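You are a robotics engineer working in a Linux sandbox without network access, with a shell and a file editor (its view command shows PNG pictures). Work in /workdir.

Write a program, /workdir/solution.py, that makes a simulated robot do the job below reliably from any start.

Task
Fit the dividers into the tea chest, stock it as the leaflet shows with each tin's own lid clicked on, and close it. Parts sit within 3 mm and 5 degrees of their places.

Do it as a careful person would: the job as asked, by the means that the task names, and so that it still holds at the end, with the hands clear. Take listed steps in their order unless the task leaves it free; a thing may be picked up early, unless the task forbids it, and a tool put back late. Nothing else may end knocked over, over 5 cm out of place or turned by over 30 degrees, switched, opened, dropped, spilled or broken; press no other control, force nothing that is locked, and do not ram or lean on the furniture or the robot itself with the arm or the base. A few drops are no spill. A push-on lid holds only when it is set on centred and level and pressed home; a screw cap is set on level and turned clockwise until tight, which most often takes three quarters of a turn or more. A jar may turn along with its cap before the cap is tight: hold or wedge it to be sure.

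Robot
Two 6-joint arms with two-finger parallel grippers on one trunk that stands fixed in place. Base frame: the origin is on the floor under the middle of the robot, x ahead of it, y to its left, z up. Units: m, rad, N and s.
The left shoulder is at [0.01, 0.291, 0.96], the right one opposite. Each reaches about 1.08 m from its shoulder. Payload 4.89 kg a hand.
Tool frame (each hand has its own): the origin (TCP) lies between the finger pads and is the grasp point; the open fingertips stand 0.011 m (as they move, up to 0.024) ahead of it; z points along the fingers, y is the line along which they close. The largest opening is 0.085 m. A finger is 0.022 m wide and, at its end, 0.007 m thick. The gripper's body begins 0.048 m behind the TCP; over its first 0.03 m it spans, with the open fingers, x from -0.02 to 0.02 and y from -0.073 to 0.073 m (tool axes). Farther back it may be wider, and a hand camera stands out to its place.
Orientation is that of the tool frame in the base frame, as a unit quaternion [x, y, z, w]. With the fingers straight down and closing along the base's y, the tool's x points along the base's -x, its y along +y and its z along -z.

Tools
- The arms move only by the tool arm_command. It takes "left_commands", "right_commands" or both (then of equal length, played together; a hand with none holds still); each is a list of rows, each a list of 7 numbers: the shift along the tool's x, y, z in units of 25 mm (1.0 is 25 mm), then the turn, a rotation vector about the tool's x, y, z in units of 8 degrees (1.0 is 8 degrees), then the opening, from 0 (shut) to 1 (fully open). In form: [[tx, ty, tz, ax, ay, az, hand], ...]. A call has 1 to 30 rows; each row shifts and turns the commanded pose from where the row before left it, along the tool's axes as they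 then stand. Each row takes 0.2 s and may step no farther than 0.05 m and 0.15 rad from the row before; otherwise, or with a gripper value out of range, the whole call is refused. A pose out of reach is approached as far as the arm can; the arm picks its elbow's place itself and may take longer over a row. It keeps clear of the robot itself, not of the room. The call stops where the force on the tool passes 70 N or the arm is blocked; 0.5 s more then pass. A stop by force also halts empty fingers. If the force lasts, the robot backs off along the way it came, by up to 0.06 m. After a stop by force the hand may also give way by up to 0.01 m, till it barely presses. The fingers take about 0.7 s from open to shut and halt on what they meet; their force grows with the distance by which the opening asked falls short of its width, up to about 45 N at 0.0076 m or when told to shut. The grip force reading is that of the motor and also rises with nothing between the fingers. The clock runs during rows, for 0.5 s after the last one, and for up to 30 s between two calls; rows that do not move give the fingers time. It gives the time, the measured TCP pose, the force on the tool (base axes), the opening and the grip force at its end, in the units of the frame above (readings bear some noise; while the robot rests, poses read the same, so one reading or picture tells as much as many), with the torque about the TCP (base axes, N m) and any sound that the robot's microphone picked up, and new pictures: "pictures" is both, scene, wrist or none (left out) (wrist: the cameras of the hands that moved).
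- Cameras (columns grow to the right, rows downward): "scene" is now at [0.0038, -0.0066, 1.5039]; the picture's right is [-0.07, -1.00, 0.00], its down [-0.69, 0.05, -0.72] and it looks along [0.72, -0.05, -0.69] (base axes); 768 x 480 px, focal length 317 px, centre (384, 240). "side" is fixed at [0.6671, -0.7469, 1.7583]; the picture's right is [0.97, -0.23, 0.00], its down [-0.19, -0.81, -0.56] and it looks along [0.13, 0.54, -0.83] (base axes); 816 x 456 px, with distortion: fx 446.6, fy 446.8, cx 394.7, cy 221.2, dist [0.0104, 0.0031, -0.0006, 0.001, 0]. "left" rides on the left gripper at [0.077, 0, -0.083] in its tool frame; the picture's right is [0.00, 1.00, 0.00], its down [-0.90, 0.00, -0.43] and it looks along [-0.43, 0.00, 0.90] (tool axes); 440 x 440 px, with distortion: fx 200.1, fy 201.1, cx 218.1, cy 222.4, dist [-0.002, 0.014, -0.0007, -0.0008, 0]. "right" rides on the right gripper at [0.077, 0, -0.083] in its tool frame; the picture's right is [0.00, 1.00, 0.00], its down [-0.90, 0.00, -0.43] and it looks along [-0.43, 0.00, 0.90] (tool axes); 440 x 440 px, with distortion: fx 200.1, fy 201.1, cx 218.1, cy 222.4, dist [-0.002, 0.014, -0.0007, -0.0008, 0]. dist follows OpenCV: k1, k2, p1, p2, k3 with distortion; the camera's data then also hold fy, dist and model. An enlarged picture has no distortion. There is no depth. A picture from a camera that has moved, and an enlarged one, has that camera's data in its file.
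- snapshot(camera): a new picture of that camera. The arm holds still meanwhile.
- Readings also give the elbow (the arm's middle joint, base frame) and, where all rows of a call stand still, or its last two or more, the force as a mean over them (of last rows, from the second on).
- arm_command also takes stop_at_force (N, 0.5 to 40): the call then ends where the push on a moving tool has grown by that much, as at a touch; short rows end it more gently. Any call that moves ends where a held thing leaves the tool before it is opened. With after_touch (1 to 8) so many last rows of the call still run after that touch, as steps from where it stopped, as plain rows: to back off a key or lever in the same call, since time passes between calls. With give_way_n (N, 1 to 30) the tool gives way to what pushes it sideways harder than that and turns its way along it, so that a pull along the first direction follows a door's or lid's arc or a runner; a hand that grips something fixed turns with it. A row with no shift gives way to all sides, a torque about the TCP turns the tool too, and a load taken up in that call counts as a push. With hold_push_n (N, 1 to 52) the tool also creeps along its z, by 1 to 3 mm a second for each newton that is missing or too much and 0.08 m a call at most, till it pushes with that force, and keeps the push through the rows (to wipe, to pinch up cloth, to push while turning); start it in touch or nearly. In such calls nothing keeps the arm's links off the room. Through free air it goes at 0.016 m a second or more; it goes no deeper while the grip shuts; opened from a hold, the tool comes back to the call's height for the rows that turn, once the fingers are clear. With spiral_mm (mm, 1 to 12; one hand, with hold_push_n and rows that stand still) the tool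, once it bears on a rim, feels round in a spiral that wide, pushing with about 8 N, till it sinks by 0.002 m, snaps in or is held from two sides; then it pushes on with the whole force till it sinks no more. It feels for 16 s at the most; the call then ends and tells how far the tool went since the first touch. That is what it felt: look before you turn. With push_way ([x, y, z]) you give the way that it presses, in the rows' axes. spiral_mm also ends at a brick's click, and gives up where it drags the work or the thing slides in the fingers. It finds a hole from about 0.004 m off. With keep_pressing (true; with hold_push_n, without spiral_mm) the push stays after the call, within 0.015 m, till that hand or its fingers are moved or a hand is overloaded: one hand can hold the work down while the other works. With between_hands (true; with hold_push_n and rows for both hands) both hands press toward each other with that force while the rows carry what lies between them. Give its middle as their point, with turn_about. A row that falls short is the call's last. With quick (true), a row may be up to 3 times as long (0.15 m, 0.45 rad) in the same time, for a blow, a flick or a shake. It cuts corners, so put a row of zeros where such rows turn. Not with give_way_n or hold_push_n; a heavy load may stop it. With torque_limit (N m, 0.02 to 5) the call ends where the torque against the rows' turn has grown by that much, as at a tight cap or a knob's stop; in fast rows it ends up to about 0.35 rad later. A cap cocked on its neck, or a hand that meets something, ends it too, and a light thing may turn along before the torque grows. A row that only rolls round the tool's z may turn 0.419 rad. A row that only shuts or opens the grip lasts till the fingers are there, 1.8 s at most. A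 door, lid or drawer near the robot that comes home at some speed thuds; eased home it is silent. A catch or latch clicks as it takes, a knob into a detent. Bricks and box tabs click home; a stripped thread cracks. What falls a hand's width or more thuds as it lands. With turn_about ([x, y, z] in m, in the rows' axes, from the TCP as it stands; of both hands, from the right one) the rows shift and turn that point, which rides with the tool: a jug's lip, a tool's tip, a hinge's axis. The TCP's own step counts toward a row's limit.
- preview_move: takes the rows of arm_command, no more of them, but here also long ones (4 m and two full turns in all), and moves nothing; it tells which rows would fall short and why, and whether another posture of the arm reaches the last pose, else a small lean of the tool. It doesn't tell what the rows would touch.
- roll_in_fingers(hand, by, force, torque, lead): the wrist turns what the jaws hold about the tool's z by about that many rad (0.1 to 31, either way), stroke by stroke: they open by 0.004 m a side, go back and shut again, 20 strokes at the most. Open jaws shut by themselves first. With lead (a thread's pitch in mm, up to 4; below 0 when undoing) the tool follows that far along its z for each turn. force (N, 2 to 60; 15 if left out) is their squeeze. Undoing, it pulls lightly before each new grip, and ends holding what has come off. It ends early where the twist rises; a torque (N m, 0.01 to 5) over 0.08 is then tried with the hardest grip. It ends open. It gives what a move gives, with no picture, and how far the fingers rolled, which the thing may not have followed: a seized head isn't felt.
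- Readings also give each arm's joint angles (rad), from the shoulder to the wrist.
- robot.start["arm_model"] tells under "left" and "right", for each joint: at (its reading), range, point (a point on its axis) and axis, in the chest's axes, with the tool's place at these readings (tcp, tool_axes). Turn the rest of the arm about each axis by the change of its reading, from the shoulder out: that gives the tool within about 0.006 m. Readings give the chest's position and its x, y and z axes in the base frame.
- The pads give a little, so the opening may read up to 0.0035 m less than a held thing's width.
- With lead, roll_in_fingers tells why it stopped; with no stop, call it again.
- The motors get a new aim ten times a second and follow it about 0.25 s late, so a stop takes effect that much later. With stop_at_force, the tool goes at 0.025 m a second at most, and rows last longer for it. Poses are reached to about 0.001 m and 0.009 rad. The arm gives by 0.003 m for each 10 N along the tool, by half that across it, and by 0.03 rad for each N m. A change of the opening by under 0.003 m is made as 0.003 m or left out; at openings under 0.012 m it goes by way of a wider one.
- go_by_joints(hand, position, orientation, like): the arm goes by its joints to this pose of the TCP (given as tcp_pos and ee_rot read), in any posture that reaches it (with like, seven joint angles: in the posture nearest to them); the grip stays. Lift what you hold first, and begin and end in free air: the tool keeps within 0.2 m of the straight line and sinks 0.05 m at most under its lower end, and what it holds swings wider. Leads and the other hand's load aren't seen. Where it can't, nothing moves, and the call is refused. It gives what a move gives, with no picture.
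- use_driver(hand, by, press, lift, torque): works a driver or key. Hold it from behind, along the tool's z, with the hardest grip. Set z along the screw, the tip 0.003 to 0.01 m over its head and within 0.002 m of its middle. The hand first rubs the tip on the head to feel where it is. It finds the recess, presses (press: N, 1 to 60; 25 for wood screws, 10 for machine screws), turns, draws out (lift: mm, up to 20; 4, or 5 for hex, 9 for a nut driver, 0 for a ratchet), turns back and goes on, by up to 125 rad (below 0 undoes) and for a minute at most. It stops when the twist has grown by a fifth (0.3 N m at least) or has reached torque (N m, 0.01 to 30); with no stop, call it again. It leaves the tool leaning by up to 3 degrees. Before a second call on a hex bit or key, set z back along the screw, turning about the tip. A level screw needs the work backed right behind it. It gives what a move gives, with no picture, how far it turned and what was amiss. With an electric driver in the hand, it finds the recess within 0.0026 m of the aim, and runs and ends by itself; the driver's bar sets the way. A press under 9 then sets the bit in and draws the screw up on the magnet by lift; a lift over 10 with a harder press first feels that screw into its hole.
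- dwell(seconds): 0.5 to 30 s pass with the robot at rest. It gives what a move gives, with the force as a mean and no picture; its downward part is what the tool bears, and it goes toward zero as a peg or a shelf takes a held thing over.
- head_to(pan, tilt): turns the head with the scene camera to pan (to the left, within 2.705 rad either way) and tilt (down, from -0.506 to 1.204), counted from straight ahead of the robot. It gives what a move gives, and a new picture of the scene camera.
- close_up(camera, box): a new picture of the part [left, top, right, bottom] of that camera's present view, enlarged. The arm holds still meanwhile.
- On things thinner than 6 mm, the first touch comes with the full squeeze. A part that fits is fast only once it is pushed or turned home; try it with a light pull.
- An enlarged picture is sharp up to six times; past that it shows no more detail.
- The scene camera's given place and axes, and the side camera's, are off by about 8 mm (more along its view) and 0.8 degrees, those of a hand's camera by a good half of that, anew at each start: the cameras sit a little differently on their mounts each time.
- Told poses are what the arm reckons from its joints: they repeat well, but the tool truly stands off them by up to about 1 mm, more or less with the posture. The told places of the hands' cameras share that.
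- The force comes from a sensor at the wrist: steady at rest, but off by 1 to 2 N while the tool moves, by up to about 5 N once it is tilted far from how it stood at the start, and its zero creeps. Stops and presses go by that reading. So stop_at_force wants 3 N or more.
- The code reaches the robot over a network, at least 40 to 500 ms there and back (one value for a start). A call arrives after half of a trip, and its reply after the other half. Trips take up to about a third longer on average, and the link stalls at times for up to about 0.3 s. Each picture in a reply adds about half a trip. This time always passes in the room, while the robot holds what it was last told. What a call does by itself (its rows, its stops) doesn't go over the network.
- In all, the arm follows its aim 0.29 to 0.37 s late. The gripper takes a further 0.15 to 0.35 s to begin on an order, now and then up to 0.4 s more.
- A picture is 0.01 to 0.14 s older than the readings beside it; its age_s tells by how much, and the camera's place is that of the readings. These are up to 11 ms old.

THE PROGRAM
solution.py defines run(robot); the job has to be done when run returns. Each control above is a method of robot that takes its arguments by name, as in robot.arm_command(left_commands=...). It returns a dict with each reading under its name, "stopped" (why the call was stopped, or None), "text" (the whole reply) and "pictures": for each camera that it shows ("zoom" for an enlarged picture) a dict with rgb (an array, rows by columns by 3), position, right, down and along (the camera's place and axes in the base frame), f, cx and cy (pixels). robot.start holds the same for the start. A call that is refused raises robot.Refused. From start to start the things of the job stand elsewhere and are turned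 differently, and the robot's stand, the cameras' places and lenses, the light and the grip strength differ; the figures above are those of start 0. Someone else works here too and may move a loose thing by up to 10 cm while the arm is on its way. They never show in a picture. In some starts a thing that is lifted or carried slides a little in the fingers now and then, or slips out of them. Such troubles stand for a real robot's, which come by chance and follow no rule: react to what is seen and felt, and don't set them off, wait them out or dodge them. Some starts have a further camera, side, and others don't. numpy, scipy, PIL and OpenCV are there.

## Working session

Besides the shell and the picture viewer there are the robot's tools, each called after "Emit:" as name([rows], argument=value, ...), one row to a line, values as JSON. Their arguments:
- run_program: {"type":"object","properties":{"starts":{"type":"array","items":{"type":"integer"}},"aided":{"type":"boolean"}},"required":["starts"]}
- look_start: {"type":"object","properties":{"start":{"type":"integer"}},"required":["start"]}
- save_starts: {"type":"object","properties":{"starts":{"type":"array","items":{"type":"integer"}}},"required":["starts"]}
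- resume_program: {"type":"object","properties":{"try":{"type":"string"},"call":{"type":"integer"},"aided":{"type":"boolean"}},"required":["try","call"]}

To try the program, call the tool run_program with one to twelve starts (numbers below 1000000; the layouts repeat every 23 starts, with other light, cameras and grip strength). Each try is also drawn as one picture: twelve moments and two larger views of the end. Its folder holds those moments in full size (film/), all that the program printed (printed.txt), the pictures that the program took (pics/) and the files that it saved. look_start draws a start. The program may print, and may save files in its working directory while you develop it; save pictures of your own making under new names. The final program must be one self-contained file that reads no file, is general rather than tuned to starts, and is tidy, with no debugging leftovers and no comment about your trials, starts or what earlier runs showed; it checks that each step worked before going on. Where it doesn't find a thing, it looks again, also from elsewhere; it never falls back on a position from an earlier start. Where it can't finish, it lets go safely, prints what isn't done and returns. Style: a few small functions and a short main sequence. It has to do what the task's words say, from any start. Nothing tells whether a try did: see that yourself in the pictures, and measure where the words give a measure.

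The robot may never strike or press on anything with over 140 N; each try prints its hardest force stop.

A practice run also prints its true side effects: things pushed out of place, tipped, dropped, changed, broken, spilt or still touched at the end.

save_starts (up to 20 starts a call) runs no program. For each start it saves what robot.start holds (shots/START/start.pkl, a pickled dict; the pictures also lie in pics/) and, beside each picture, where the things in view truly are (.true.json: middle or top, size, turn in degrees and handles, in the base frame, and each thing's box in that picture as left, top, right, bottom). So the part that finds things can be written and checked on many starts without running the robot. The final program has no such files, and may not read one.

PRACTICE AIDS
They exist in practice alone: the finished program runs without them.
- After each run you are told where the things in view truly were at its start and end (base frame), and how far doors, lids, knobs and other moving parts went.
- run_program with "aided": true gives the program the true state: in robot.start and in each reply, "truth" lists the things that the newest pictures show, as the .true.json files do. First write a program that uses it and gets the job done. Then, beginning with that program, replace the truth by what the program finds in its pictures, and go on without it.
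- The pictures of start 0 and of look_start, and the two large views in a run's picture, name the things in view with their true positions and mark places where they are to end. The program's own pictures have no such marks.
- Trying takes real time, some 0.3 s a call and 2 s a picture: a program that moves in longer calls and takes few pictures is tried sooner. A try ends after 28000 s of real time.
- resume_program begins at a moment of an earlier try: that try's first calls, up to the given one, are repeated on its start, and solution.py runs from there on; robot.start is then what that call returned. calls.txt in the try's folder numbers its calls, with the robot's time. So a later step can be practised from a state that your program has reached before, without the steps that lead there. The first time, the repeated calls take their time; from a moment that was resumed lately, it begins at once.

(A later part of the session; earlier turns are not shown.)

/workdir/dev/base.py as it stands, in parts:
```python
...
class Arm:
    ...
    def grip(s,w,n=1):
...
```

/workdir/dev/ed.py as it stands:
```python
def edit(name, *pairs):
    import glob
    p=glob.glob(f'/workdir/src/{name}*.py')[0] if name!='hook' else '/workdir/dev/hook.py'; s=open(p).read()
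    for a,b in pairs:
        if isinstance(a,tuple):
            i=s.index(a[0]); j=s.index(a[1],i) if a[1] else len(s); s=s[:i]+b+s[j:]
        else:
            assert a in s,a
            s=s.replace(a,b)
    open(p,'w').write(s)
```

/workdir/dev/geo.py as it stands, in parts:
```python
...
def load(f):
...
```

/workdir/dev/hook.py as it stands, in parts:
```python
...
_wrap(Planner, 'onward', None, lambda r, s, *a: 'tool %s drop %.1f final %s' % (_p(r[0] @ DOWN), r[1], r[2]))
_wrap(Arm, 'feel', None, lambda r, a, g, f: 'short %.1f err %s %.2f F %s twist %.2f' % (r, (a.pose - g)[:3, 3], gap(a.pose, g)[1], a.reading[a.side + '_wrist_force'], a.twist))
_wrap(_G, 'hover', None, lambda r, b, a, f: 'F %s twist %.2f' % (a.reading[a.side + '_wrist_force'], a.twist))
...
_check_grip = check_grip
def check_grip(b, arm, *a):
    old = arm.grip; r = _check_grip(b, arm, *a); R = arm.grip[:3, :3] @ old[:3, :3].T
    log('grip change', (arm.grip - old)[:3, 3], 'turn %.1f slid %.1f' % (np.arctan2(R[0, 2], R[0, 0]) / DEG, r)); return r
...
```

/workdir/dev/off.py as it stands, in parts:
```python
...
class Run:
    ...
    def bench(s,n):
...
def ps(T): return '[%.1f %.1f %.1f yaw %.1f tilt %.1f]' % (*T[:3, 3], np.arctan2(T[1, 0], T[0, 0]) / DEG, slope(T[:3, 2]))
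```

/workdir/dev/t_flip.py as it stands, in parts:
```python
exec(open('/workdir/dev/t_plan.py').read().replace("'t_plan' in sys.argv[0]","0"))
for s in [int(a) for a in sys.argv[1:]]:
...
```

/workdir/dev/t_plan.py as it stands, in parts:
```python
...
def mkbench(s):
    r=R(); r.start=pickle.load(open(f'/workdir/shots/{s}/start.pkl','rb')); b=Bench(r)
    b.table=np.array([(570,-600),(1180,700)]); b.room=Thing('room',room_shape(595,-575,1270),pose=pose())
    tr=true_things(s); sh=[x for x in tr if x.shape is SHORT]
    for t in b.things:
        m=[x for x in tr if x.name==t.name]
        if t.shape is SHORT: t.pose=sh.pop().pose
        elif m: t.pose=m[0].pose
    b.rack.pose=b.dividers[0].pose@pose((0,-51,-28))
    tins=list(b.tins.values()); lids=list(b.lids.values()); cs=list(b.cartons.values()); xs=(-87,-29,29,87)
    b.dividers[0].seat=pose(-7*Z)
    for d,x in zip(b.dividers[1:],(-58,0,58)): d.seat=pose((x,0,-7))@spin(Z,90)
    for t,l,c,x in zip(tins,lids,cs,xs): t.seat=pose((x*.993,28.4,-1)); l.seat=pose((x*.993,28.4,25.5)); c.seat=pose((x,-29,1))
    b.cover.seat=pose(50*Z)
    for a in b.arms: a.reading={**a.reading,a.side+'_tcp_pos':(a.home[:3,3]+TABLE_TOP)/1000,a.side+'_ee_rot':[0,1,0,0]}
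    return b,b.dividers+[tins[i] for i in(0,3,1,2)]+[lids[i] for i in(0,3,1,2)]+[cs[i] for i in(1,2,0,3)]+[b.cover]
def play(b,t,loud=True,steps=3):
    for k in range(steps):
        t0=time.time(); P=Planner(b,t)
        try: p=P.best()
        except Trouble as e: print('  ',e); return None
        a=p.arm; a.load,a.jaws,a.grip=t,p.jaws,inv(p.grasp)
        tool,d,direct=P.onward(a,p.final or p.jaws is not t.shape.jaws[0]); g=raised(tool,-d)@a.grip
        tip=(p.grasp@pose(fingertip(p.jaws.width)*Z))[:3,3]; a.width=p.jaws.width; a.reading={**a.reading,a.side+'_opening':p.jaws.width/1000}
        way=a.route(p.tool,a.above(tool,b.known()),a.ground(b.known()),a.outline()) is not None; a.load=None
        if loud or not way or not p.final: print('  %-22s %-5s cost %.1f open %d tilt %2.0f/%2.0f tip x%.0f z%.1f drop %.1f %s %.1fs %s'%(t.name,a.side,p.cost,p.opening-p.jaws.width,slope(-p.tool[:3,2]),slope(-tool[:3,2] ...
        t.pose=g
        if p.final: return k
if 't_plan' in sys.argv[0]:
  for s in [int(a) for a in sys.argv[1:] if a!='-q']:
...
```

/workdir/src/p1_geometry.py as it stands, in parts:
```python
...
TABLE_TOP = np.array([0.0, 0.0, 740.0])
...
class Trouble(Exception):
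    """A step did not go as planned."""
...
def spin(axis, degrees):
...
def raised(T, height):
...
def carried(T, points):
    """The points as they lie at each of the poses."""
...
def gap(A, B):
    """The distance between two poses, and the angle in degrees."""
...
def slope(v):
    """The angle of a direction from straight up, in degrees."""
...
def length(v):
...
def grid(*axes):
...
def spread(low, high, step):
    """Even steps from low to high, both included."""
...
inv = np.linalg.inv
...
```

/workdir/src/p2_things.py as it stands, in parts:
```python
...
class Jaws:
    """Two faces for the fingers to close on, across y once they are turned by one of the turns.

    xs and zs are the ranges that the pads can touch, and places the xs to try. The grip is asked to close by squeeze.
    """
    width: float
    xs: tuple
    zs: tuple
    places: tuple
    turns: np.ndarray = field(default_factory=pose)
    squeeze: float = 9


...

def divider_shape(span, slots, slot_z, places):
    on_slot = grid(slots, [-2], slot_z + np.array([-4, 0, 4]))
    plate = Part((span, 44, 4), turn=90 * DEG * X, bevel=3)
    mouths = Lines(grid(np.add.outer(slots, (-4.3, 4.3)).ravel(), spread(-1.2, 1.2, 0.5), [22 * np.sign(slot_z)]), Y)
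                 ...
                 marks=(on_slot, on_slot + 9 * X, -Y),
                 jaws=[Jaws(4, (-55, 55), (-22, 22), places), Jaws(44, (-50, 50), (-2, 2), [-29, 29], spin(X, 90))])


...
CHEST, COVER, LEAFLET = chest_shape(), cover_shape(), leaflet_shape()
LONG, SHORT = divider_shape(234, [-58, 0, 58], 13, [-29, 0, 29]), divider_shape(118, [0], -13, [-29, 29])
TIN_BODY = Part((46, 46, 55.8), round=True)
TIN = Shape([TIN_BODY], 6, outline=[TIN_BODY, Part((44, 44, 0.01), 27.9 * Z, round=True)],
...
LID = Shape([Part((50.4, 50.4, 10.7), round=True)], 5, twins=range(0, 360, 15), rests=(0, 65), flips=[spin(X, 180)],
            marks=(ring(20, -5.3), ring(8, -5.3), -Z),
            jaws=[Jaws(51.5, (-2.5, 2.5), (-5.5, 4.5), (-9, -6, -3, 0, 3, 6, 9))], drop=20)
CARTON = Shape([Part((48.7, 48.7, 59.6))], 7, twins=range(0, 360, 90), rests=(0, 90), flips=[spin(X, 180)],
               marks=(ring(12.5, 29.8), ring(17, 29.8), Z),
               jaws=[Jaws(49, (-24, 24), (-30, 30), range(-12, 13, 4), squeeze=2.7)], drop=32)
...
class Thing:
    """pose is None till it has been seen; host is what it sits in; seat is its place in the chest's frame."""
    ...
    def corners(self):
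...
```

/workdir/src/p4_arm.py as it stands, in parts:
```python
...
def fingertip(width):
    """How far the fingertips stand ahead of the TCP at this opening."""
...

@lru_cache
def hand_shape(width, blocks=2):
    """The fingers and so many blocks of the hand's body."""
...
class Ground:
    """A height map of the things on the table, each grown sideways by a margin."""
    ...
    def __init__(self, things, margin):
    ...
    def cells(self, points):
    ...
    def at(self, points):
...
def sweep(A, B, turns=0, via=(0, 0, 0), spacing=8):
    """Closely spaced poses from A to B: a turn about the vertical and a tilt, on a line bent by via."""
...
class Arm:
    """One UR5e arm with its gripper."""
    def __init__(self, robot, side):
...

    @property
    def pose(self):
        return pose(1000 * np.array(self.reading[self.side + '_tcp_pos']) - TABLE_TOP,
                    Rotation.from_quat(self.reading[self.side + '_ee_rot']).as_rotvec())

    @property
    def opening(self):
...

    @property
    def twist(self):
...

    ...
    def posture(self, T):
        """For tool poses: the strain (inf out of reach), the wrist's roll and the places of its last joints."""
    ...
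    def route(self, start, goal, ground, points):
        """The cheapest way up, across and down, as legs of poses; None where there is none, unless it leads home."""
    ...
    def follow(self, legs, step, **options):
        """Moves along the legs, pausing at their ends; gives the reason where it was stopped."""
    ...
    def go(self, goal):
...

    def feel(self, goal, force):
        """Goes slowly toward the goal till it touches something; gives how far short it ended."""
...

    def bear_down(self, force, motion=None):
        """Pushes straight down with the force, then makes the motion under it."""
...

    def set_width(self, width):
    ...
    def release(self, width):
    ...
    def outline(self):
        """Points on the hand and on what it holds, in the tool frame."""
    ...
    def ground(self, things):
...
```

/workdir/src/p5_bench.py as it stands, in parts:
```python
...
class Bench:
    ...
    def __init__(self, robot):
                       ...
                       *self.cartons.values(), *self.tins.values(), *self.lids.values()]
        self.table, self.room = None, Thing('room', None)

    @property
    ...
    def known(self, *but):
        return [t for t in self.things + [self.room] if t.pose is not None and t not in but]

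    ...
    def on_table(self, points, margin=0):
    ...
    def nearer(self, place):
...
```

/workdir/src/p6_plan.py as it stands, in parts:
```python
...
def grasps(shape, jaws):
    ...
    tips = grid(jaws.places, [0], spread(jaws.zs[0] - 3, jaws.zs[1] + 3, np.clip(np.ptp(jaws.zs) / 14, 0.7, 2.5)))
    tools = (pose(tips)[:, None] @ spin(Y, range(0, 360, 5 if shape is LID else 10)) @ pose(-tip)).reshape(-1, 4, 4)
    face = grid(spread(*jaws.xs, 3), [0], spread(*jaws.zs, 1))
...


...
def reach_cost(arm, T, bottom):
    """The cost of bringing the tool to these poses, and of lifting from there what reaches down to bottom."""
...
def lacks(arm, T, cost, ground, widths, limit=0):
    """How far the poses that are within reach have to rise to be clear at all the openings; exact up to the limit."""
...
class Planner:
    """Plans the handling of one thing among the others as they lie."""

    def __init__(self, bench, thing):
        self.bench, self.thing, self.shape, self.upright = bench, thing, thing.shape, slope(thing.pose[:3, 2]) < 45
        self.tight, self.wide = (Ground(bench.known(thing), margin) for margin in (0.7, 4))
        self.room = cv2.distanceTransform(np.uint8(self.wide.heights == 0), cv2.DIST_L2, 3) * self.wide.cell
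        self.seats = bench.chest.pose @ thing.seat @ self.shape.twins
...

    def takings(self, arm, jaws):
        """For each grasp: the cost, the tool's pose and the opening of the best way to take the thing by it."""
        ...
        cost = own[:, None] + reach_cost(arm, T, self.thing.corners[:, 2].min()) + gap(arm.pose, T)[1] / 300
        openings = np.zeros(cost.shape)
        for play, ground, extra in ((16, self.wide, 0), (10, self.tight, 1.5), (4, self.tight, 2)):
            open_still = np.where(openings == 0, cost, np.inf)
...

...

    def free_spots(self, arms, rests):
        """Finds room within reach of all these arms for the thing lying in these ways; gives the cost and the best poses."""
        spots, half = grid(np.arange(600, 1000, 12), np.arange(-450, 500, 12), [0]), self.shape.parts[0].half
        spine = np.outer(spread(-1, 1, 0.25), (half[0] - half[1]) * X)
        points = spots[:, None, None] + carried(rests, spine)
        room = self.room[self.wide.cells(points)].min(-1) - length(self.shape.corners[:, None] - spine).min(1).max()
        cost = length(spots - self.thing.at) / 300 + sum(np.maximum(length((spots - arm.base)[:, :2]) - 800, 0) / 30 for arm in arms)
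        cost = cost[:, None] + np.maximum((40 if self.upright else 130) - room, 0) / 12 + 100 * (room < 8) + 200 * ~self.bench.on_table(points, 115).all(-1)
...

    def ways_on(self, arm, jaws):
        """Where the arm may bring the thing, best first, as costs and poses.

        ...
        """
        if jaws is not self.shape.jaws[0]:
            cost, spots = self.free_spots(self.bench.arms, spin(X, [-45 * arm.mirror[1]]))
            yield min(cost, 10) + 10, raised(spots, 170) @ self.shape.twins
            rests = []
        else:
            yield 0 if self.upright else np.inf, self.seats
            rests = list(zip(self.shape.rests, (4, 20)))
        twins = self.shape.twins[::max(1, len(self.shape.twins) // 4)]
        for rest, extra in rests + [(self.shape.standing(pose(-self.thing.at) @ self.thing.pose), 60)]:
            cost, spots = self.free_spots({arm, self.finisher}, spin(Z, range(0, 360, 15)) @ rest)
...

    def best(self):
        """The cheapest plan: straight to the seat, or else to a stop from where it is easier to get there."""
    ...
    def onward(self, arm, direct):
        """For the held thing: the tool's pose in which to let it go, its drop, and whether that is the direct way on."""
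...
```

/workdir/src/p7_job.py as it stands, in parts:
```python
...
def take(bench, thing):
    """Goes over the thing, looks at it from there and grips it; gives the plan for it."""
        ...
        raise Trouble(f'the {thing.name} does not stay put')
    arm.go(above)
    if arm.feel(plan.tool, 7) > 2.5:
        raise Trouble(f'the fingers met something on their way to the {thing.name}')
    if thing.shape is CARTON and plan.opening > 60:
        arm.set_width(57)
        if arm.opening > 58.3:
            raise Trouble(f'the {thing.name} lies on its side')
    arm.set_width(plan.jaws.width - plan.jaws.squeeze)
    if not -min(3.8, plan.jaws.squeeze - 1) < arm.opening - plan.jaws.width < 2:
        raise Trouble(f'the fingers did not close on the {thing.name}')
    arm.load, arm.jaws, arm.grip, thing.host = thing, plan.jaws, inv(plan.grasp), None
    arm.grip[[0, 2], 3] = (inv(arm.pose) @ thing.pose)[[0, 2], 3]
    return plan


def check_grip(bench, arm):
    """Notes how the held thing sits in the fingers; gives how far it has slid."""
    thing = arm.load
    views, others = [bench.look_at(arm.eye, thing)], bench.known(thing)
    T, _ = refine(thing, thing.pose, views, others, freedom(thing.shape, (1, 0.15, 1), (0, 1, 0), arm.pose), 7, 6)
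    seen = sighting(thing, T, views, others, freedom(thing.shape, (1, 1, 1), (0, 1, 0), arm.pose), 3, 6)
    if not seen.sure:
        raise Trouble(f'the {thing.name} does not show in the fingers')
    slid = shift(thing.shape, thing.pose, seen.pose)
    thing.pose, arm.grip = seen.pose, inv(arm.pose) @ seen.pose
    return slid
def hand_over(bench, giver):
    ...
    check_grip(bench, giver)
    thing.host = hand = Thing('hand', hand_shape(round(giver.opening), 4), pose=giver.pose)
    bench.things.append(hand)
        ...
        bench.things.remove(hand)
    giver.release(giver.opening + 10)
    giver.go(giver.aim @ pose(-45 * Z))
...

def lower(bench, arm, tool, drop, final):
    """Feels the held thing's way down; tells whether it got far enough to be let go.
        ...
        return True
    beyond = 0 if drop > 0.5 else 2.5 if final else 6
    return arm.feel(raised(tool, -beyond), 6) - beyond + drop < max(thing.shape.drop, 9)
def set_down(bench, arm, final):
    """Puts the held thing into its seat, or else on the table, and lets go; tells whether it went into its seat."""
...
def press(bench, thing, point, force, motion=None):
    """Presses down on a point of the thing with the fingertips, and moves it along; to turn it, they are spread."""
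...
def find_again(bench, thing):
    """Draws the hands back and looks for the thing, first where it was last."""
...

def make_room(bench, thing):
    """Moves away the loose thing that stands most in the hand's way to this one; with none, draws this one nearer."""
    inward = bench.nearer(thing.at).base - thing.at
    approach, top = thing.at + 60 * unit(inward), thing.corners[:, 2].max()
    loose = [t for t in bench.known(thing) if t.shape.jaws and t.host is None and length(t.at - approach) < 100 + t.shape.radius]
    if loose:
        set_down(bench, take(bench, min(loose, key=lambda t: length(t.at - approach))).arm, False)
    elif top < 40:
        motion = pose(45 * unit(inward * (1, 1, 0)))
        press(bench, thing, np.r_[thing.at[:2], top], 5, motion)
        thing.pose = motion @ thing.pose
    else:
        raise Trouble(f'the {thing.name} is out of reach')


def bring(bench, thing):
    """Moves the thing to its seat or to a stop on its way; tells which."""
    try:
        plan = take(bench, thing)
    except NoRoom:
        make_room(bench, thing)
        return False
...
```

```bash
cd /workdir && cat > /tmp/e.py <<'EOF'
exec(open('/workdir/dev/ed.py').read())
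edit('p2',
('''    xs and zs are the ranges that the pads can touch, and places the xs to try. The grip is asked to close by squeeze.
''','''    xs and zs are the ranges that the pads can touch, places the xs to try and leans the fingers' angles from z.
    The grip is asked to close by squeeze.
'''),
('''    squeeze: float = 9
''','''    leans: range = range(0, 360, 10)
    squeeze: float = 9
'''),
('def divider_shape(span, slots, slot_z, places):','def divider_shape(span, slots, slot_z, by_top, by_edges):'),
('''                 jaws=[Jaws(4, (-55, 55), (-22, 22), places), Jaws(44, (-50, 50), (-2, 2), [-29, 29], spin(X, 90))])''',
 '''                 jaws=[Jaws(4, (-55, 55), (-22, 22), by_top),
                       Jaws(44, (0, span / 2 - 3), (-2, 2), by_edges, spin(X, [90, -90]), range(-30, 1, 10))])'''),
('''LONG, SHORT = divider_shape(234, [-58, 0, 58], 13, [-29, 0, 29]), divider_shape(118, [0], -13, [-29, 29])
''','''LONG = divider_shape(234, [-58, 0, 58], 13, [-29, 0, 29], [40, 75, 100])
SHORT = divider_shape(118, [0], -13, [-29, 29], [29, 44])
'''),
('(-9, -6, -3, 0, 3, 6, 9))], drop=20)','range(-9, 10, 3), leans=range(0, 360, 5))], drop=20)'))
edit('p4',
(('''    @property
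    def twist(self):''','''    @property
    def hand(self):'''),'''    @property
    def lift(self):
        """The upward force on the tool, in N."""
        return self.reading[self.side + '_wrist_force'][2]

'''),
(('    def feel(self, goal, force):','    def bear_down'),'''    def feel(self, goal, force, via=()):
        """Goes slowly toward the goal till it touches something; gives how far short it ended."""
        stops = [self.aim, *via, goal]
        stopped = self.follow([sweep(A, B, spacing=3) for A, B in zip(stops, stops[1:])], 3, stop_at_force=force)
        if stopped and 'as much as was asked' not in stopped:
            raise Trouble(stopped)
        return gap(self.pose, goal)[0]

'''))
edit('p6',
("spin(Y, range(0, 360, 5 if shape is LID else 10))","spin(Y, jaws.leans)"),
('''    def free_spots(self, arms, rests):''','''    def free_spots(self, arms, rests, within=np.inf):'''),
('''        spine = np.outer(''','''        spots = spots[length((spots - self.thing.at)[:, :2]) < within]
        spine = np.outer('''),
("grid(np.arange(600, 1000, 12), np.arange(-450, 500, 12), [0])","grid(np.arange(600, 1200, 12), np.arange(-560, 660, 12), [0])"),
('''            cost, spots = self.free_spots(self.bench.arms, spin(X, [-45 * arm.mirror[1]]))
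            yield min(cost, 10) + 10, raised(spots, 170) @ self.shape.twins
            rests = []
        else:
            yield 0 if self.upright else np.inf, self.seats
            rests = list(zip(self.shape.rests, (4, 20)))
''','''            cost, spots = self.free_spots(self.bench.arms, spin(Z, [0, -25, 25]) @ spin(X, -42 * arm.mirror[1]))
            yield min(cost, 10) + 10, (raised(spots, 170)[:, None] @ self.shape.twins).reshape(-1, 4, 4)
            rests = rests[1:]
        else:
            yield 0 if self.upright else np.inf, self.seats
'''),
('''        if jaws is not self.shape.jaws[0]:
            cost''','''        rests = list(zip(self.shape.rests, (4, 20)))
        if jaws is not self.shape.jaws[0]:
            cost'''),
('''    def __init__(self, bench, thing):
        self.bench, self.thing, self.shape, self.upright = bench, thing, thing.shape, slope(thing.pose[:3, 2]) < 45
        self.tight, self.wide = (Ground(bench.known(thing), margin) for margin in (0.7, 4))
''','''    def __init__(self, bench, thing, without=None):
        self.bench, self.thing, self.shape, self.upright = bench, thing, thing.shape, slope(thing.pose[:3, 2]) < 45
        self.tight, self.wide = (Ground(bench.known(thing, without), margin) for margin in (0.7, 4))
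'''),
('''    def best(self):''','''    def reaches(self):
        return any(np.isfinite(self.takings(arm, jaws)[0].min()) for arm in self.bench.arms for jaws in self.shape.jaws)

    def best(self):'''))
edit('p7',
(('''    arm.go(above)
    if arm.feel(plan.tool, 7)''','def check_grip'),'''    arm.go(above)
    close_on(thing, plan)
    return plan


def close_on(thing, plan):
    """Lowers the open fingers around the thing and grips it; beside a flat divider they go down till they touch."""
    arm, jaws = plan.arm, plan.jaws
    beyond = 0 if jaws is thing.shape.jaws[0] else 8
    if arm.feel(raised(plan.tool, -beyond), 7) > beyond + 2.5:
        raise Trouble(f'the fingers met something on their way to the {thing.name}')
    if beyond:
        arm.go(raised(arm.pose, fingertip(jaws.width) - fingertip(plan.opening) - 0.5))
    if thing.shape is CARTON and plan.opening > 60:
        arm.set_width(57)
        if arm.opening > 58.3:
            raise Trouble(f'the {thing.name} lies on its side')
    arm.set_width(jaws.width - jaws.squeeze)
    if not -min(3.8, jaws.squeeze - 1) < arm.opening - jaws.width < 2:
        raise Trouble(f'the fingers did not close on the {thing.name}')
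    arm.load, arm.jaws, arm.grip, thing.host = thing, jaws, inv(plan.grasp), None
    arm.grip[[0, 2], 3] = (inv(arm.pose) @ thing.pose)[[0, 2], 3]


'''),
(('def lower(','    beyond = 0 if drop'),'''def way_into_grooves(arm, tool, end):
    """Tool poses that dip one end of the held divider into its groove, lean it on the groove's back and level it."""
    half = arm.load.shape.parts[0].half[0]
    along, height, dip = np.array([(-2, 75, 8), (-2, 59, 8), (1.5, 59, 8), (1.5, 58, 0), (0.7, 55, 0)]).T
    pivot = np.array([end * half, 0, -15])
    moves = pose(pivot + np.outer(end * along, X) + np.outer(height, Z), np.outer(end * dip / half, Y)) @ pose(-pivot)
    return tool @ arm.grip @ moves @ inv(arm.grip)


def lower(bench, arm, tool, drop, final):
    """Feels the held thing's way down; tells whether it got far enough to be let go.

    A divider that misses a groove turns in the fingers with little force, so the force is read once it should be in.
    """
    thing = arm.load
    if final and thing in bench.dividers:
        *via, inside = min((way_into_grooves(arm, tool, end) for end in (1, -1)), key=lambda way: arm.posture(way)[0].max())
        lift = arm.lift
        return arm.feel(inside, 8, via) < 2.5 and arm.lift - lift < 2.3 and arm.feel(raised(inside, -57.5), 12) < 22
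'''),
(('def make_room(','def bring('),'''def make_room(bench, thing):
    """Moves away a loose thing that bars the hand's way to this one, or else drags this one to where there is more room."""
    near = [t for t in bench.known(thing) if t.shape.jaws and t.host is None and length(t.at - thing.at) < 150 + t.shape.radius]
    near.sort(key=lambda t: length(t.at - thing.at))
    blocker = next((t for t in near if Planner(bench, thing, without=t).reaches()), None)
    if blocker is None and thing.host is None:
        spot = Planner(bench, thing).free_spots(bench.arms, (pose(-thing.at) @ thing.pose)[None], 70)[1][0]
        motion = pose((spot[:3, 3] - thing.at) * (1, 1, 0))
        if gap(motion, pose())[0] > 20:
            press(bench, thing, np.r_[thing.at[:2], thing.corners[:, 2].max()], 5, motion)
            thing.pose = motion @ thing.pose
            return
    if not near:
        raise Trouble(f'the {thing.name} is out of reach')
    try:
        set_down(bench, take(bench, blocker or near[0]).arm, False)
    except Trouble:
        find_again(bench, blocker or near[0])


'''))
edit('hook',
("""lambda r, a, g, f: 'short %.1f err %s %.2f F %s twist %.2f' % (r, (a.pose - g)[:3, 3], gap(a.pose, g)[1], a.reading[a.side + '_wrist_force'], a.twist))""",
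 """lambda r, a, g, f, via=(): 'short %.1f err %s %.2f F %s twist %.2f' % (r, (a.pose - g)[:3, 3], gap(a.pose, g)[1], a.reading[a.side + '_wrist_force'], a.twist))
Arm.twist = property(lambda a: a.pose[:3, 1] @ a.reading[a.side + '_wrist_torque'])"""))
EOF
python3 /tmp/e.py && cat > dev/t_flat.py <<'EOF'
exec(open('/workdir/dev/t_plan.py').read().replace("'t_plan' in sys.argv[0]","0"))
def setarm(a,T,w):
    a.reading={**a.reading,a.side+'_tcp_pos':(T[:3,3]+TABLE_TOP)/1000,a.side+'_ee_rot':Rotation.from_matrix(T[:3,:3]).as_quat(),a.side+'_opening':w/1000}; a.aim=a.pose; a.width=w
rng=np.random.default_rng(int(sys.argv[1]))
for trial in range(int(sys.argv[2])):
    s=int(rng.integers(23)); b,order=mkbench(s); k=int(rng.integers(4)); t=b.dividers[k]
    for d in b.dividers[:k]: d.pose=b.chest.pose@d.seat; d.host=b.chest
    for d in b.dividers[k+1:]: d.host=b.rack
    G=Ground(b.known(t),1); src=t.at.copy(); t.host=None
    while True:
        u=rng.random(); at=(src*(1-u)+b.chest.at*u+rng.normal(0,50,3))*(1,1,0)
        t.pose=pose(at)@spin(Z,rng.uniform(0,360))@t.shape.rests[1]@t.shape.twins[rng.integers(2)]
        if G.at(carried(t.pose,t.shape.skin)).max()==0 and b.on_table(t.corners,25).all(): break
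    out='%2d %s %s:'%(s,t.name[:5],ps(t.pose)); t0=time.time()
    for step in range(6):
        try: p=Planner(b,t).best()
        except NoRoom:
            near=[x for x in b.known(t) if x.shape.jaws and x.host is None and length(x.at-t.at)<150+x.shape.radius]; near.sort(key=lambda x:length(x.at-t.at))
            blocker=next((x for x in near if Planner(b,t,without=x).reaches()),None)
            if blocker is None:
                spot=Planner(b,t).free_spots(b.arms,(pose(-t.at)@t.pose)[None],70)[1][0]; m=pose((spot[:3,3]-t.at)*(1,1,0))
                if gap(m,pose())[0]>20:
                    hit=max(G.at(carried(pose(m[:3,3]*f)@t.pose,t.shape.skin)).max() for f in(.3,.6,1))
                    t.pose=m@t.pose; out+=' drag%s%s'%(m[:2,3].round(),' HIT' if hit else ''); continue
                if not near: out+=' STUCK'; break
            x=blocker or near[0]
            try: q=Planner(b,x).best()
            except NoRoom: out+=' cannot move '+x.name; break
            a=q.arm; a.load,a.jaws,a.grip=x,q.jaws,inv(q.grasp); old=x.at.copy(); tool,d,_=Planner(b,x).onward(a,False); x.pose=raised(tool,-d)@a.grip; a.load=None
            out+=' move %s %.0f'%(x.name,length(x.at-old)); G=Ground(b.known(t),1); continue
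        a=p.arm; a.load,a.jaws,a.grip=t,p.jaws,inv(p.grasp); setarm(a,p.tool,44)
        tool,d,direct=Planner(b,t).onward(a,True)
        out+=' %s x%.0f cost %.0f'%(a.side,p.grasp[0,3],p.cost)
        if not direct: out+=' NO MEET'; break
        if a.route(p.tool,tool,a.ground(b.known()),a.outline()) is None: out+=' NO ROUTE'
        setarm(a,tool,44); t.pose=tool@a.grip; b.things.append(Thing('hand',hand_shape(44,4),pose=tool))
        try: q=Planner(b,t).best(); out+=' -> %s x%.0f cost %.0f final %s at %s'%(q.arm.side,q.grasp[0,3],q.cost,q.final,t.at.round())
        except NoRoom: out+=' NO TAKE'
        break
    print(out,'%.0fs'%(time.time()-t0))
EOF
nproc; for i in 1 2 3; do OMP_NUM_THREADS=1 python3 dev/t_flat.py $i 12 > /tmp/f$i.txt 2>&1 & done; wait; cat /tmp/f[123].txt
```

```text
2
10 short [755.2 305.9 2.0 yaw 13.7 tilt 90.0]: left x44 cost 42 -> right x-33 cost 9 final True at [720. 280. 170.] 2s
18 short [732.7 316.4 2.0 yaw -6.9 tilt 90.0]: left x29 cost 42 -> right x29 cost 78 final False at [ 768. -224.  170.] 2s
17 short [652.4 302.9 2.0 yaw 83.5 tilt 90.0]: left x44 cost 42 -> right x29 cost 24 final False at [792. -32. 170.] 2s
 2 short [656.7 260.2 2.0 yaw -178.6 tilt 90.0]: right x44 cost 42 NO TAKE 2s
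 0 long  [769.5 209.9 2.0 yaw -167.8 tilt 90.0]: left x40 cost 39 -> right x-8 cost 7 final True at [816. 232. 170.] 3s
21 long  [783.6 357.7 2.0 yaw 52.5 tilt 90.0]: left x100 cost 39 -> right x-4 cost 6 final True at [828. 280. 170.] 2s
21 short [801.8 278.4 2.0 yaw 24.6 tilt 90.0]: left x29 cost 44 NO TAKE 2s
 3 long  [739.8 431.1 2.0 yaw 24.9 tilt 90.0]: left x108 cost 44 -> right x-8 cost 23 final False at [936. -44. 170.] 2s
 0 long  [820.7 251.2 2.0 yaw 29.0 tilt 90.0]: left x40 cost 37 NO TAKE 2s
18 short [722.1 310.1 2.0 yaw -137.9 tilt 90.0]: left x44 cost 42 -> right x29 cost 78 final False at [ 780. -224.  170.] 2s
12 short [793.2 232.9 2.0 yaw 127.3 tilt 90.0]: move red tea tin 241 left x44 cost 44 -> right x29 cost 23 final False at [720. -92. 170.] 5s
15 long  [831.9 280.8 2.0 yaw -10.0 tilt 90.0]: left x40 cost 39 -> right x-4 cost 22 final False at [780. -92. 170.] 1s
19 short [727.0 264.1 2.0 yaw 168.3 tilt 90.0]: move red tea tin 233 left x44 cost 41 -> right x29 cost 7 final True at [732. 220. 170.] 6s
15 short [738.5 255.1 2.0 yaw -6.5 tilt 90.0]: left x44 cost 41 NO TAKE 2s
 8 short [698.6 319.7 2.0 yaw 8.5 tilt 90.0]: drag[ 33. -28.] left x29 cost 42 -> right x-29 cost 23 final False at [720. -80. 170.] 3s
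 0 short [768.0 189.6 2.0 yaw 140.6 tilt 90.0]: left x52 cost 42 NO TAKE 2s
13 long  [713.7 251.4 2.0 yaw 146.3 tilt 90.0]: left x40 cost 41 NO MEET 2s
19 short [752.9 216.1 2.0 yaw -146.5 tilt 90.0]: left x44 cost 41 NO TAKE 2s
 8 long  [713.4 278.7 2.0 yaw 18.9 tilt 90.0]: left x75 cost 39 -> right x-0 cost 24 final False at [792. -68. 170.] 2s
18 short [718.0 187.2 2.0 yaw 85.3 tilt 90.0]: left x52 cost 46 -> right x-37 cost 9 final True at [ 780. -224.  170.] 2s
15 short [759.6 226.9 2.0 yaw -149.0 tilt 90.0]: left x44 cost 43 NO TAKE 2s
 8 short [732.5 282.6 2.0 yaw -94.4 tilt 90.0]: left x44 cost 42 NO TAKE 2s
16 short [778.0 441.3 2.0 yaw 26.9 tilt 90.0]: left x44 cost 42 -> right x-29 cost 23 final False at [ 720. -176.  170.] 1s
13 short [743.2 267.8 2.0 yaw 163.3 tilt 90.0]: left x44 cost 41 -> right x25 cost 8 final True at [720. 256. 170.] 1s
18 long  [755.9 334.9 2.0 yaw 45.6 tilt 90.0]: left x75 cost 39 -> right x-8 cost 8 final True at [780. 292. 170.] 3s
 1 short [789.6 319.8 2.0 yaw 115.4 tilt 90.0]: left x52 cost 45 -> right x33 cost 9 final True at [ 720. -440.  170.] 3s
 4 short [731.2 225.1 2.0 yaw -0.4 tilt 90.0]: left x44 cost 42 -> right x-29 cost 7 final True at [720. 208. 170.] 2s
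 9 short [723.1 166.2 2.0 yaw -162.8 tilt 90.0]: left x44 cost 41 NO TAKE 2s
 5 short [661.0 116.8 2.0 yaw 75.8 tilt 90.0]: right x44 cost 42 -> left x29 cost 7 final True at [ 768. -188.  170.] 2s
12 long  [835.9 225.3 2.0 yaw 148.0 tilt 90.0]: left x75 cost 41 -> right x-0 cost 4 final True at [ 828. -200.  170.] 2s
11 long  [719.3 209.5 2.0 yaw -167.0 tilt 90.0]: right x100 cost 39 -> left x-0 cost 4 final True at [804. -32. 170.] 2s
 5 short [678.7 131.4 2.0 yaw -60.3 tilt 90.0]: left x44 cost 44 -> right x41 cost 13 final True at [ 732. -200.  170.] 2s
10 short [717.2 218.6 2.0 yaw -179.3 tilt 90.0]: left x29 cost 42 -> right x29 cost 8 final True at [732. 292. 170.] 2s
 6 short [809.3 284.4 2.0 yaw 109.4 tilt 90.0]: left x29 cost 43 NO TAKE 2s
 1 short [727.0 361.9 2.0 yaw -157.9 tilt 90.0]: left x44 cost 47 NO MEET 1s
14 short [739.8 327.6 2.0 yaw -31.7 tilt 90.0]: left x44 cost 42 -> right x-29 cost 21 final False at [ 792. -104.  170.] 2s
```

```bash
cd /workdir && cat > /tmp/t.py <<'EOF'
exec(open('/workdir/dev/t_flat.py').read().split("rng=np")[0])
b,order=mkbench(15); t=b.dividers[1]; t.host=None
for gi in (0,1):
  a,o=b.arms[gi],b.arms[1-gi]
  for at in [(720,200),(720,0),(720,-200),(800,0),(640,0)]:
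    out='%s %s:'%(a.side,at)
    for yaw in (-25,0,25):
      for face in (0,1):
        g=(spin(X,[90,-90])@pose((44,0,2-22.1)))[face]
        Ts=pose((*at,170))@spin(Z,yaw)@spin(X,-42*a.mirror[1])@t.shape.twins
        T=Ts[(Ts@g)[:,2,2].argmin()]; tool=T@g; t.pose=T
        c=reach_cost(a,tool[None],150)[0]
        a.load=t; b.things.append(Thing('hand',hand_shape(44,4),pose=tool)); P=Planner(b,t); k=P.takings(o,t.shape.jaws[0])[0].min(); b.things.pop()
        k0=Planner(b,t).takings(o,t.shape.jaws[0])[0].min(); a.load=None
        out+=' | y%d %s g%.0f t%.0f/%.0f'%(yaw,'far' if tool[0,3]>at[0] else 'near',c,k,k0)
    print(out)
EOF
python3 /tmp/t.py
```

```text
left (720, 200): | y-25 far g4 t7/7 | y-25 near g4 t7/7 | y0 far ginf t7/7 | y0 near g4 t7/7 | y25 far g5 t7/7 | y25 near g4 t7/7
left (720, 0): | y-25 far g5 t7/7 | y-25 near g4 t7/7 | y0 far ginf t7/7 | y0 near g4 t7/7 | y25 far g4 t7/7 | y25 near g4 t7/7
left (720, -200): | y-25 far ginf t7/7 | y-25 near g4 t7/7 | y0 far g4 t7/7 | y0 near g4 t7/7 | y25 far g4 t7/7 | y25 near g4 t7/7
left (800, 0): | y-25 far ginf t7/7 | y-25 near g4 t7/7 | y0 far ginf t7/7 | y0 near g4 t7/7 | y25 far g4 t7/7 | y25 near g4 t7/7
left (640, 0): | y-25 far g5 t7/7 | y-25 near g4 t7/7 | y0 far ginf t7/7 | y0 near g4 t7/7 | y25 far g4 t7/7 | y25 near g4 t7/7
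right (720, 200): | y-25 near g4 t7/7 | y-25 far g4 t7/7 | y0 near g4 t7/7 | y0 far g4 t7/7 | y25 near g4 t7/7 | y25 far ginf t7/7
right (720, 0): | y-25 near g4 t7/7 | y-25 far g4 t7/7 | y0 near g4 t7/7 | y0 far ginf t7/7 | y25 near g4 t7/7 | y25 far g5 t7/7
right (720, -200): | y-25 near g4 t7/7 | y-25 far g5 t7/7 | y0 near g4 t7/7 | y0 far ginf t7/7 | y25 near g4 t7/7 | y25 far g4 t7/7
right (800, 0): | y-25 near g4 t7/7 | y-25 far g4 t7/7 | y0 near g4 t7/7 | y0 far ginf t7/7 | y25 near g4 t7/7 | y25 far ginf t7/7
right (640, 0): | y-25 near g4 t7/7 | y-25 far g4 t7/7 | y0 near g4 t7/7 | y0 far ginf t7/7 | y25 near g4 t7/7 | y25 far g5 t7/7
```

```bash
cd /workdir && sed -i "s/except NoRoom: out+=' NO TAKE'/except NoRoom: o=b.arms[a is b.arms[0]]; out+=' NO TAKE %s tool %s d %.0f takings %.0f'%(ps(t.pose),ps(tool@DOWN),d,Planner(b,t).takings(o,t.shape.jaws[0])[0].min())/" dev/t_flat.py && for i in 1 2; do OMP_NUM_THREADS=1 python3 dev/t_flat.py $i 12 > /tmp/f$i.txt 2>&1 & done; wait; grep -h "NO " /tmp/f[12].txt
```

```text
 2 short [656.7 260.2 2.0 yaw -178.6 tilt 90.0]: right x44 cost 42 NO TAKE [744.0 256.0 170.0 yaw 180.0 tilt 42.0] tool [700.0 239.8 184.6 yaw -0.0 tilt 48.0] d 0 takings 7 1s
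21 short [801.8 278.4 2.0 yaw 24.6 tilt 90.0]: left x29 cost 44 NO TAKE [720.0 -188.0 170.0 yaw 25.0 tilt 42.0] tool [739.4 -161.1 184.6 yaw -155.0 tilt 48.0] d 0 takings 7 1s
 0 long  [820.7 251.2 2.0 yaw 29.0 tilt 90.0]: left x40 cost 37 NO TAKE [780.0 544.0 170.0 yaw 155.0 tilt 42.0] tool [750.6 575.6 184.6 yaw -25.0 tilt 48.0] d 0 takings inf 1s
15 short [738.5 255.1 2.0 yaw -6.5 tilt 90.0]: left x44 cost 41 NO TAKE [732.0 -104.0 170.0 yaw 180.0 tilt 42.0] tool [688.0 -87.8 184.6 yaw 0.0 tilt 48.0] d 0 takings 7 1s
 0 short [768.0 189.6 2.0 yaw 140.6 tilt 90.0]: left x52 cost 42 NO TAKE [720.0 568.0 170.0 yaw 25.0 tilt 42.0] tool [759.3 605.8 185.9 yaw -170.1 tilt 51.0] d 0 takings inf 1s
13 long  [713.7 251.4 2.0 yaw 146.3 tilt 90.0]: left x40 cost 41 NO MEET 1s
19 short [752.9 216.1 2.0 yaw -146.5 tilt 90.0]: left x44 cost 41 NO TAKE [768.0 220.0 170.0 yaw -25.0 tilt 42.0] tool [814.7 216.1 184.6 yaw 155.0 tilt 48.0] d 0 takings 7 1s
15 short [759.6 226.9 2.0 yaw -149.0 tilt 90.0]: left x44 cost 43 NO TAKE [720.0 -128.0 170.0 yaw 25.0 tilt 42.0] tool [753.0 -94.7 184.6 yaw -155.0 tilt 48.0] d 0 takings 7 1s
 8 short [732.5 282.6 2.0 yaw -94.4 tilt 90.0]: left x44 cost 42 NO TAKE [720.0 -80.0 170.0 yaw 25.0 tilt 42.0] tool [753.0 -46.7 184.6 yaw -155.0 tilt 48.0] d 0 takings 7 1s
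```

```bash
cd /workdir && cat > /tmp/e.py <<'EOF'
exec(open('/workdir/dev/ed.py').read())
edit('p5',
("        self.table, self.room = None, Thing('room', None)\n","        self.table, self.room, self.giver = None, Thing('room', None), Thing('giving hand', None)\n"),
("self.things + [self.room] if","self.things + [self.room, self.giver] if"))
edit('p6',
("Ground(bench.known(thing, without), margin)","Ground(bench.known(thing, without, bench.giver), margin)"),
('''        openings = np.zeros(cost.shape)
''','''        if self.thing.host is self.bench.giver:
            cost[lacks(arm, T, cost, Ground([self.bench.giver], 4), [jaws.width + 16]) > 0] = np.inf
        openings = np.zeros(cost.shape)
'''),
("sum(np.maximum(length((spots - arm.base)[:, :2]) - 800, 0) / 30 for arm in arms)","sum(np.maximum(length((spots - arm.base)[:, :2]) - 780, 0) ** 2 / 1500 for arm in arms)"))
edit('p7',
(("    thing.host = hand = Thing('hand'","    giver.release("),'''    thing.host = bench.giver
    bench.giver.shape, bench.giver.pose = hand_shape(round(giver.opening), 4), giver.pose
    try:
        plan = take(bench, thing)
    finally:
        thing.host = bench.giver.pose = None
'''))
EOF
python3 /tmp/e.py; sed -i "s/b.things.append(Thing('hand',hand_shape(44,4),pose=tool))/b.giver.shape,b.giver.pose,t.host=hand_shape(44,4),tool,b.giver/" dev/t_flat.py; for i in 1 2; do OMP_NUM_THREADS=1 python3 dev/t_flat.py $i 40 > /tmp/f$i.txt 2>&1 & done; wait; cat /tmp/f[12].txt | grep -c "final True"; cat /tmp/f[12].txt | grep -E "NO |move|drag|STUCK|final False|Error" | sed 's/ 2.0 yaw//; s/ tilt 90.0//' | cut -c1-170
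```

```text
59
 0 long  [769.5 209.9 -167.8]: left x40 cost 39 NO MEET 1s
12 short [793.2 232.9 127.3]: move red tea tin 241 left x44 cost 44 -> right x29 cost 7 final True at [720. -92. 170.] 3s
 7 short [665.0 262.5 -0.6]: drag[ 67. -18.] HIT drag[ 0. 48.] HIT move tea chest lid 47 move tea chest lid 0 move tea chest lid 0 move tea chest lid 0 6s
15 short [766.4 245.7 159.9]: left x44 cost 42 -> right x29 cost 18 final False at [720. -92. 170.] 1s
20 short [864.7 317.8 23.2]: move tea chest lid 42 left x29 cost 44 -> right x-29 cost 8 final True at [720. -32. 170.] 2s
14 short [958.1 147.7 99.2]: drag[-58. -36.] HIT drag[-60. -36.] HIT drag[-60. -36.] HIT right x52 cost 45 -> left x29 cost 7 final True at [ 720. -116.  170.] 3s
 7 long  [779.4 397.4 87.1]: left x100 cost 54 NO MEET 1s
11 short [709.8 165.1 -146.9]: drag[10. 31.] move tea chest lid 112 STUCK 3s
21 short [781.3 378.3 -148.3]: drag[-25. -62.] left x44 cost 42 -> right x25 cost 8 final True at [ 720. -188.  170.] 2s
 0 long  [757.2 213.2 13.9]: left x40 cost 39 NO MEET 1s
11 short [683.0 179.8 -149.6]: drag[37. 16.] move tea chest lid 112 STUCK 3s
 6 long  [819.8 249.9 150.7]: left x75 cost 44 NO MEET 1s
 7 long  [745.8 264.9 -172.8]: drag[ 34. -57.] HIT drag[  0. -60.] HIT left x100 cost 43 -> right x-0 cost 4 final True at [ 780. -212.  170.] 3s
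19 short [727.0 264.1 168.3]: move red tea tin 233 left x44 cost 41 -> right x29 cost 7 final True at [732. 172. 170.] 4s
 8 short [698.6 319.7 8.5]: drag[ 33. -40.] left x44 cost 42 -> right x-37 cost 9 final True at [720. -80. 170.] 2s
13 long  [713.7 251.4 146.3]: left x40 cost 41 NO MEET 1s
19 short [752.9 216.1 -146.5]: left x44 cost 41 -> right x-29 cost 25 final False at [720. 160. 170.] 1s
18 short [718.0 187.2 85.3]: left x52 cost 47 NO MEET 1s
 6 long  [904.5 214.5 141.6]: drag[-52.  42.] left x100 cost 39 -> right x-12 cost 9 final True at [780.  -8. 170.] 2s
16 short [785.6 420.3 120.0]: left x44 cost 42 -> right x29 cost 17 final False at [720. -68. 170.] 1s
16 short [785.3 394.0 68.2]: left x44 cost 42 -> right x-29 cost 17 final False at [ 720. -104.  170.] 1s
12 short [797.0 243.2 115.3]: move tea chest lid 108 left x29 cost 46 -> right x-29 cost 7 final True at [720. -92. 170.] 2s
 4 short [721.5 208.9 -45.3]: left x29 cost 42 -> right x29 cost 18 final False at [720. 160. 170.] 1s
 7 short [719.0 396.9 178.7]: drag[ 13. -57.] left x44 cost 46 NO MEET 2s
14 short [701.9 254.1 63.6]: left x44 cost 42 -> right x29 cost 21 final False at [ 720. -116.  170.] 1s
 5 short [707.2 364.5 34.9]: left x33 cost 46 -> right x29 cost 19 final False at [ 720. -176.  170.] 1s
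20 short [790.4 304.9 9.3]: drag[-58.  23.] left x44 cost 42 -> right x37 cost 10 final True at [732. -32. 170.] 2s
20 long  [860.3 305.2 153.6]: left x83 cost 50 NO MEET 1s
 5 short [757.4 396.2 22.2]: left x52 cost 48 -> right x29 cost 19 final False at [ 720. -176.  170.] 1s
12 short [635.6 233.8 -74.3]: left x37 cost 49 NO MEET 1s
 9 long  [872.9 284.0 -175.6]: left x83 cost 47 NO MEET 1s
```

```bash
cd /workdir && cat > /tmp/e.py <<'EOF'
exec(open('/workdir/dev/ed.py').read())
edit('p6',
(('    def free_spots(','    def ways_on('),'''    def room_at(self, spots, rests):
        """For the thing at these spots, lying in these ways: the free room around it, and whether it is well on the table."""
        half = self.shape.parts[0].half
        spine = np.outer(spread(-1, 1, 0.25), (half[0] - half[1]) * X)
        points = spots[..., None, None, :] + carried(rests, spine)
        girth = length(self.shape.corners[:, None] - spine).min(1).max()
        return self.room[self.wide.cells(points)].min(-1) - girth, self.bench.on_table(points, 115).all(-1)

    def free_spots(self, arms, rests, spots=SPOTS):
        """Finds room within reach of all these arms for the thing lying in these ways; gives the cost and the best poses."""
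        room, on_table = self.room_at(spots, rests)
        cost = length(spots - self.thing.at) / 300
        cost += sum(np.maximum(length((spots - arm.base)[:, :2]) - 780, 0) ** 2 / 1500 for arm in arms)
        cost = cost[:, None] + np.maximum((40 if self.upright else 130) - room, 0) / 12 + 100 * (room < 8) + 200 * ~on_table
        return cost.min(), (pose(spots[cost.argmin(0)]) @ rests)[cost.min(0) < cost.min() + 2.5]

    def drag(self):
        """The shift along the table that gains the thing the most room and runs into nothing."""
        here, rest = self.thing.at * (1, 1, 0), (pose(-self.thing.at) @ self.thing.pose)[None]
        lines = here + grid(spread(-120, 120, 10), spread(-120, 120, 10), [0]) * spread(0, 1, 0.07)[:, None, None]
        room = self.room_at(lines, rest)[0][..., 0]
        free = room.min(0) > np.minimum(room[0], 0) - 2
        return self.free_spots([self.bench.nearer(here)], rest, lines[-1, free])[1][0, :3, 3] - here

'''),
('''        rests = list(zip(self.shape.rests, (4, 20)))
''',''),
('            rests = rests[1:]\n','            rests = [(self.shape.rests[1], 40)]\n'),
('''np.inf, self.seats
''','''np.inf, self.seats
            rests = list(zip(self.shape.rests, (4, 20)))
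'''),
('''@lru_cache
def grasps''','''SPOTS = grid(np.arange(600, 1000, 12), np.arange(-450, 500, 12), [0])


@lru_cache
def grasps'''))
edit('p7',
(('def make_room(','def bring('),'''def make_room(bench, thing):
    """Moves away a loose thing that bars the hand's way to this one, or else drags this one to where there is more room."""
    for other in sorted(bench.known(thing), key=lambda t: length(t.at - thing.at))[:5]:
        if other.shape.jaws and other.host is None and Planner(bench, thing, without=other).reaches():
            try:
                return set_down(bench, take(bench, other).arm, False)
            except Trouble:
                return find_again(bench, other)
    way = Planner(bench, thing).drag()
    if thing.host or length(way) < 15:
        raise Trouble(f'the {thing.name} is out of reach')
    press(bench, thing, np.r_[thing.at[:2], thing.corners[:, 2].max()], 5, pose(way))
    thing.pose = pose(way) @ thing.pose


'''))
s=open('/workdir/dev/t_flat.py').read()
i=s.index("            near=["); j=s.index("            try: q=Planner(b,x)")
s=s[:i]+'''            x=next((x for x in sorted(b.known(t),key=lambda x:length(x.at-t.at))[:5] if x.shape.jaws and x.host is None and Planner(b,t,without=x).reaches()),None)
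            if x is None:
                w=Planner(b,t).drag()
                if length(w)<15: out+=' STUCK'; break
                hit=max(G.at(carried(pose(w*f)@t.pose,t.shape.skin)).max() for f in(.2,.4,.6,.8,1))
                t.pose=pose(w)@t.pose; out+=' drag%s%s'%(w[:2].round(),' HIT' if hit else ''); continue
'''+s[j:]
open('/workdir/dev/t_flat.py','w').write(s)
EOF
python3 /tmp/e.py; for i in 1 2; do OMP_NUM_THREADS=1 python3 dev/t_flat.py $i 40 > /tmp/f$i.txt 2>&1 & done; wait; cat /tmp/f[12].txt | grep -c "final"; cat /tmp/f[12].txt | grep -E "NO |move|drag|STUCK|Error|line" | sed 's/ 2.0 yaw//; s/ tilt 90.0//' | cut -c1-170
```

```text
71
 0 long  [769.5 209.9 -167.8]: left x79 cost 47 NO ROUTE -> right x-0 cost 4 final True at [792. 198. 170.] 1s
12 short [793.2 232.9 127.3]: move red tea tin 242 left x44 cost 44 -> right x29 cost 7 final True at [720. -90. 170.] 3s
 7 short [665.0 262.5 -0.6]: drag[60. 30.] right x55 cost 49 -> left x25 cost 8 final True at [ 720. -186.  170.] 1s
20 short [864.7 317.8 23.2]: move tea chest lid 32 left x29 cost 44 -> right x-29 cost 8 final True at [720. -30. 170.] 2s
14 short [958.1 147.7 99.2]: drag[ 10. 120.] left x37 cost 44 -> right x41 cost 14 final True at [ 720. -138.  170.] 1s
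 7 long  [779.4 397.4 87.1]: left x100 cost 74 NO MEET 0s
11 short [709.8 165.1 -146.9]: drag[20. 40.] STUCK 1s
21 short [781.3 378.3 -148.3]: drag[ 40. -50.] left x44 cost 42 -> right x21 cost 10 final True at [720. 306. 170.] 1s
 0 long  [757.2 213.2 13.9]: left x79 cost 46 NO ROUTE -> right x-0 cost 4 final True at [792. 198. 170.] 1s
11 short [683.0 179.8 -149.6]: drag[40. 20.] STUCK 1s
 6 long  [819.8 249.9 150.7]: left x75 cost 64 NO MEET 1s
 7 long  [745.8 264.9 -172.8]: drag[-120.   40.] right x75 cost 39 -> left x-4 cost 5 final True at [ 780. -210.  170.] 1s
19 short [727.0 264.1 168.3]: move red tea tin 234 left x44 cost 42 -> right x29 cost 7 final True at [732. 162. 170.] 3s
 8 short [698.6 319.7 8.5]: drag[ 30. -30.] left x29 cost 42 -> right x-37 cost 9 final True at [720. -78. 170.] 1s
13 long  [713.7 251.4 146.3]: left x40 cost 80 NO MEET 1s
18 short [718.0 187.2 85.3]: left x52 cost 70 NO MEET 0s
 6 long  [904.5 214.5 141.6]: drag[-60.  50.] left x75 cost 39 -> right x12 cost 9 final True at [780.  -6. 170.] 1s
12 short [797.0 243.2 115.3]: STUCK 0s
 7 short [719.0 396.9 178.7]: drag[  10. -100.] right x52 cost 45 -> left x25 cost 8 final True at [ 720. -186.  170.] 1s
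20 short [790.4 304.9 9.3]: drag[-50.  30.] left x44 cost 43 -> right x37 cost 10 final True at [732. -30. 170.] 1s
20 long  [860.3 305.2 153.6]: left x83 cost 70 NO MEET 1s
 9 long  [872.9 284.0 -175.6]: left x83 cost 70 NO MEET 1s
```

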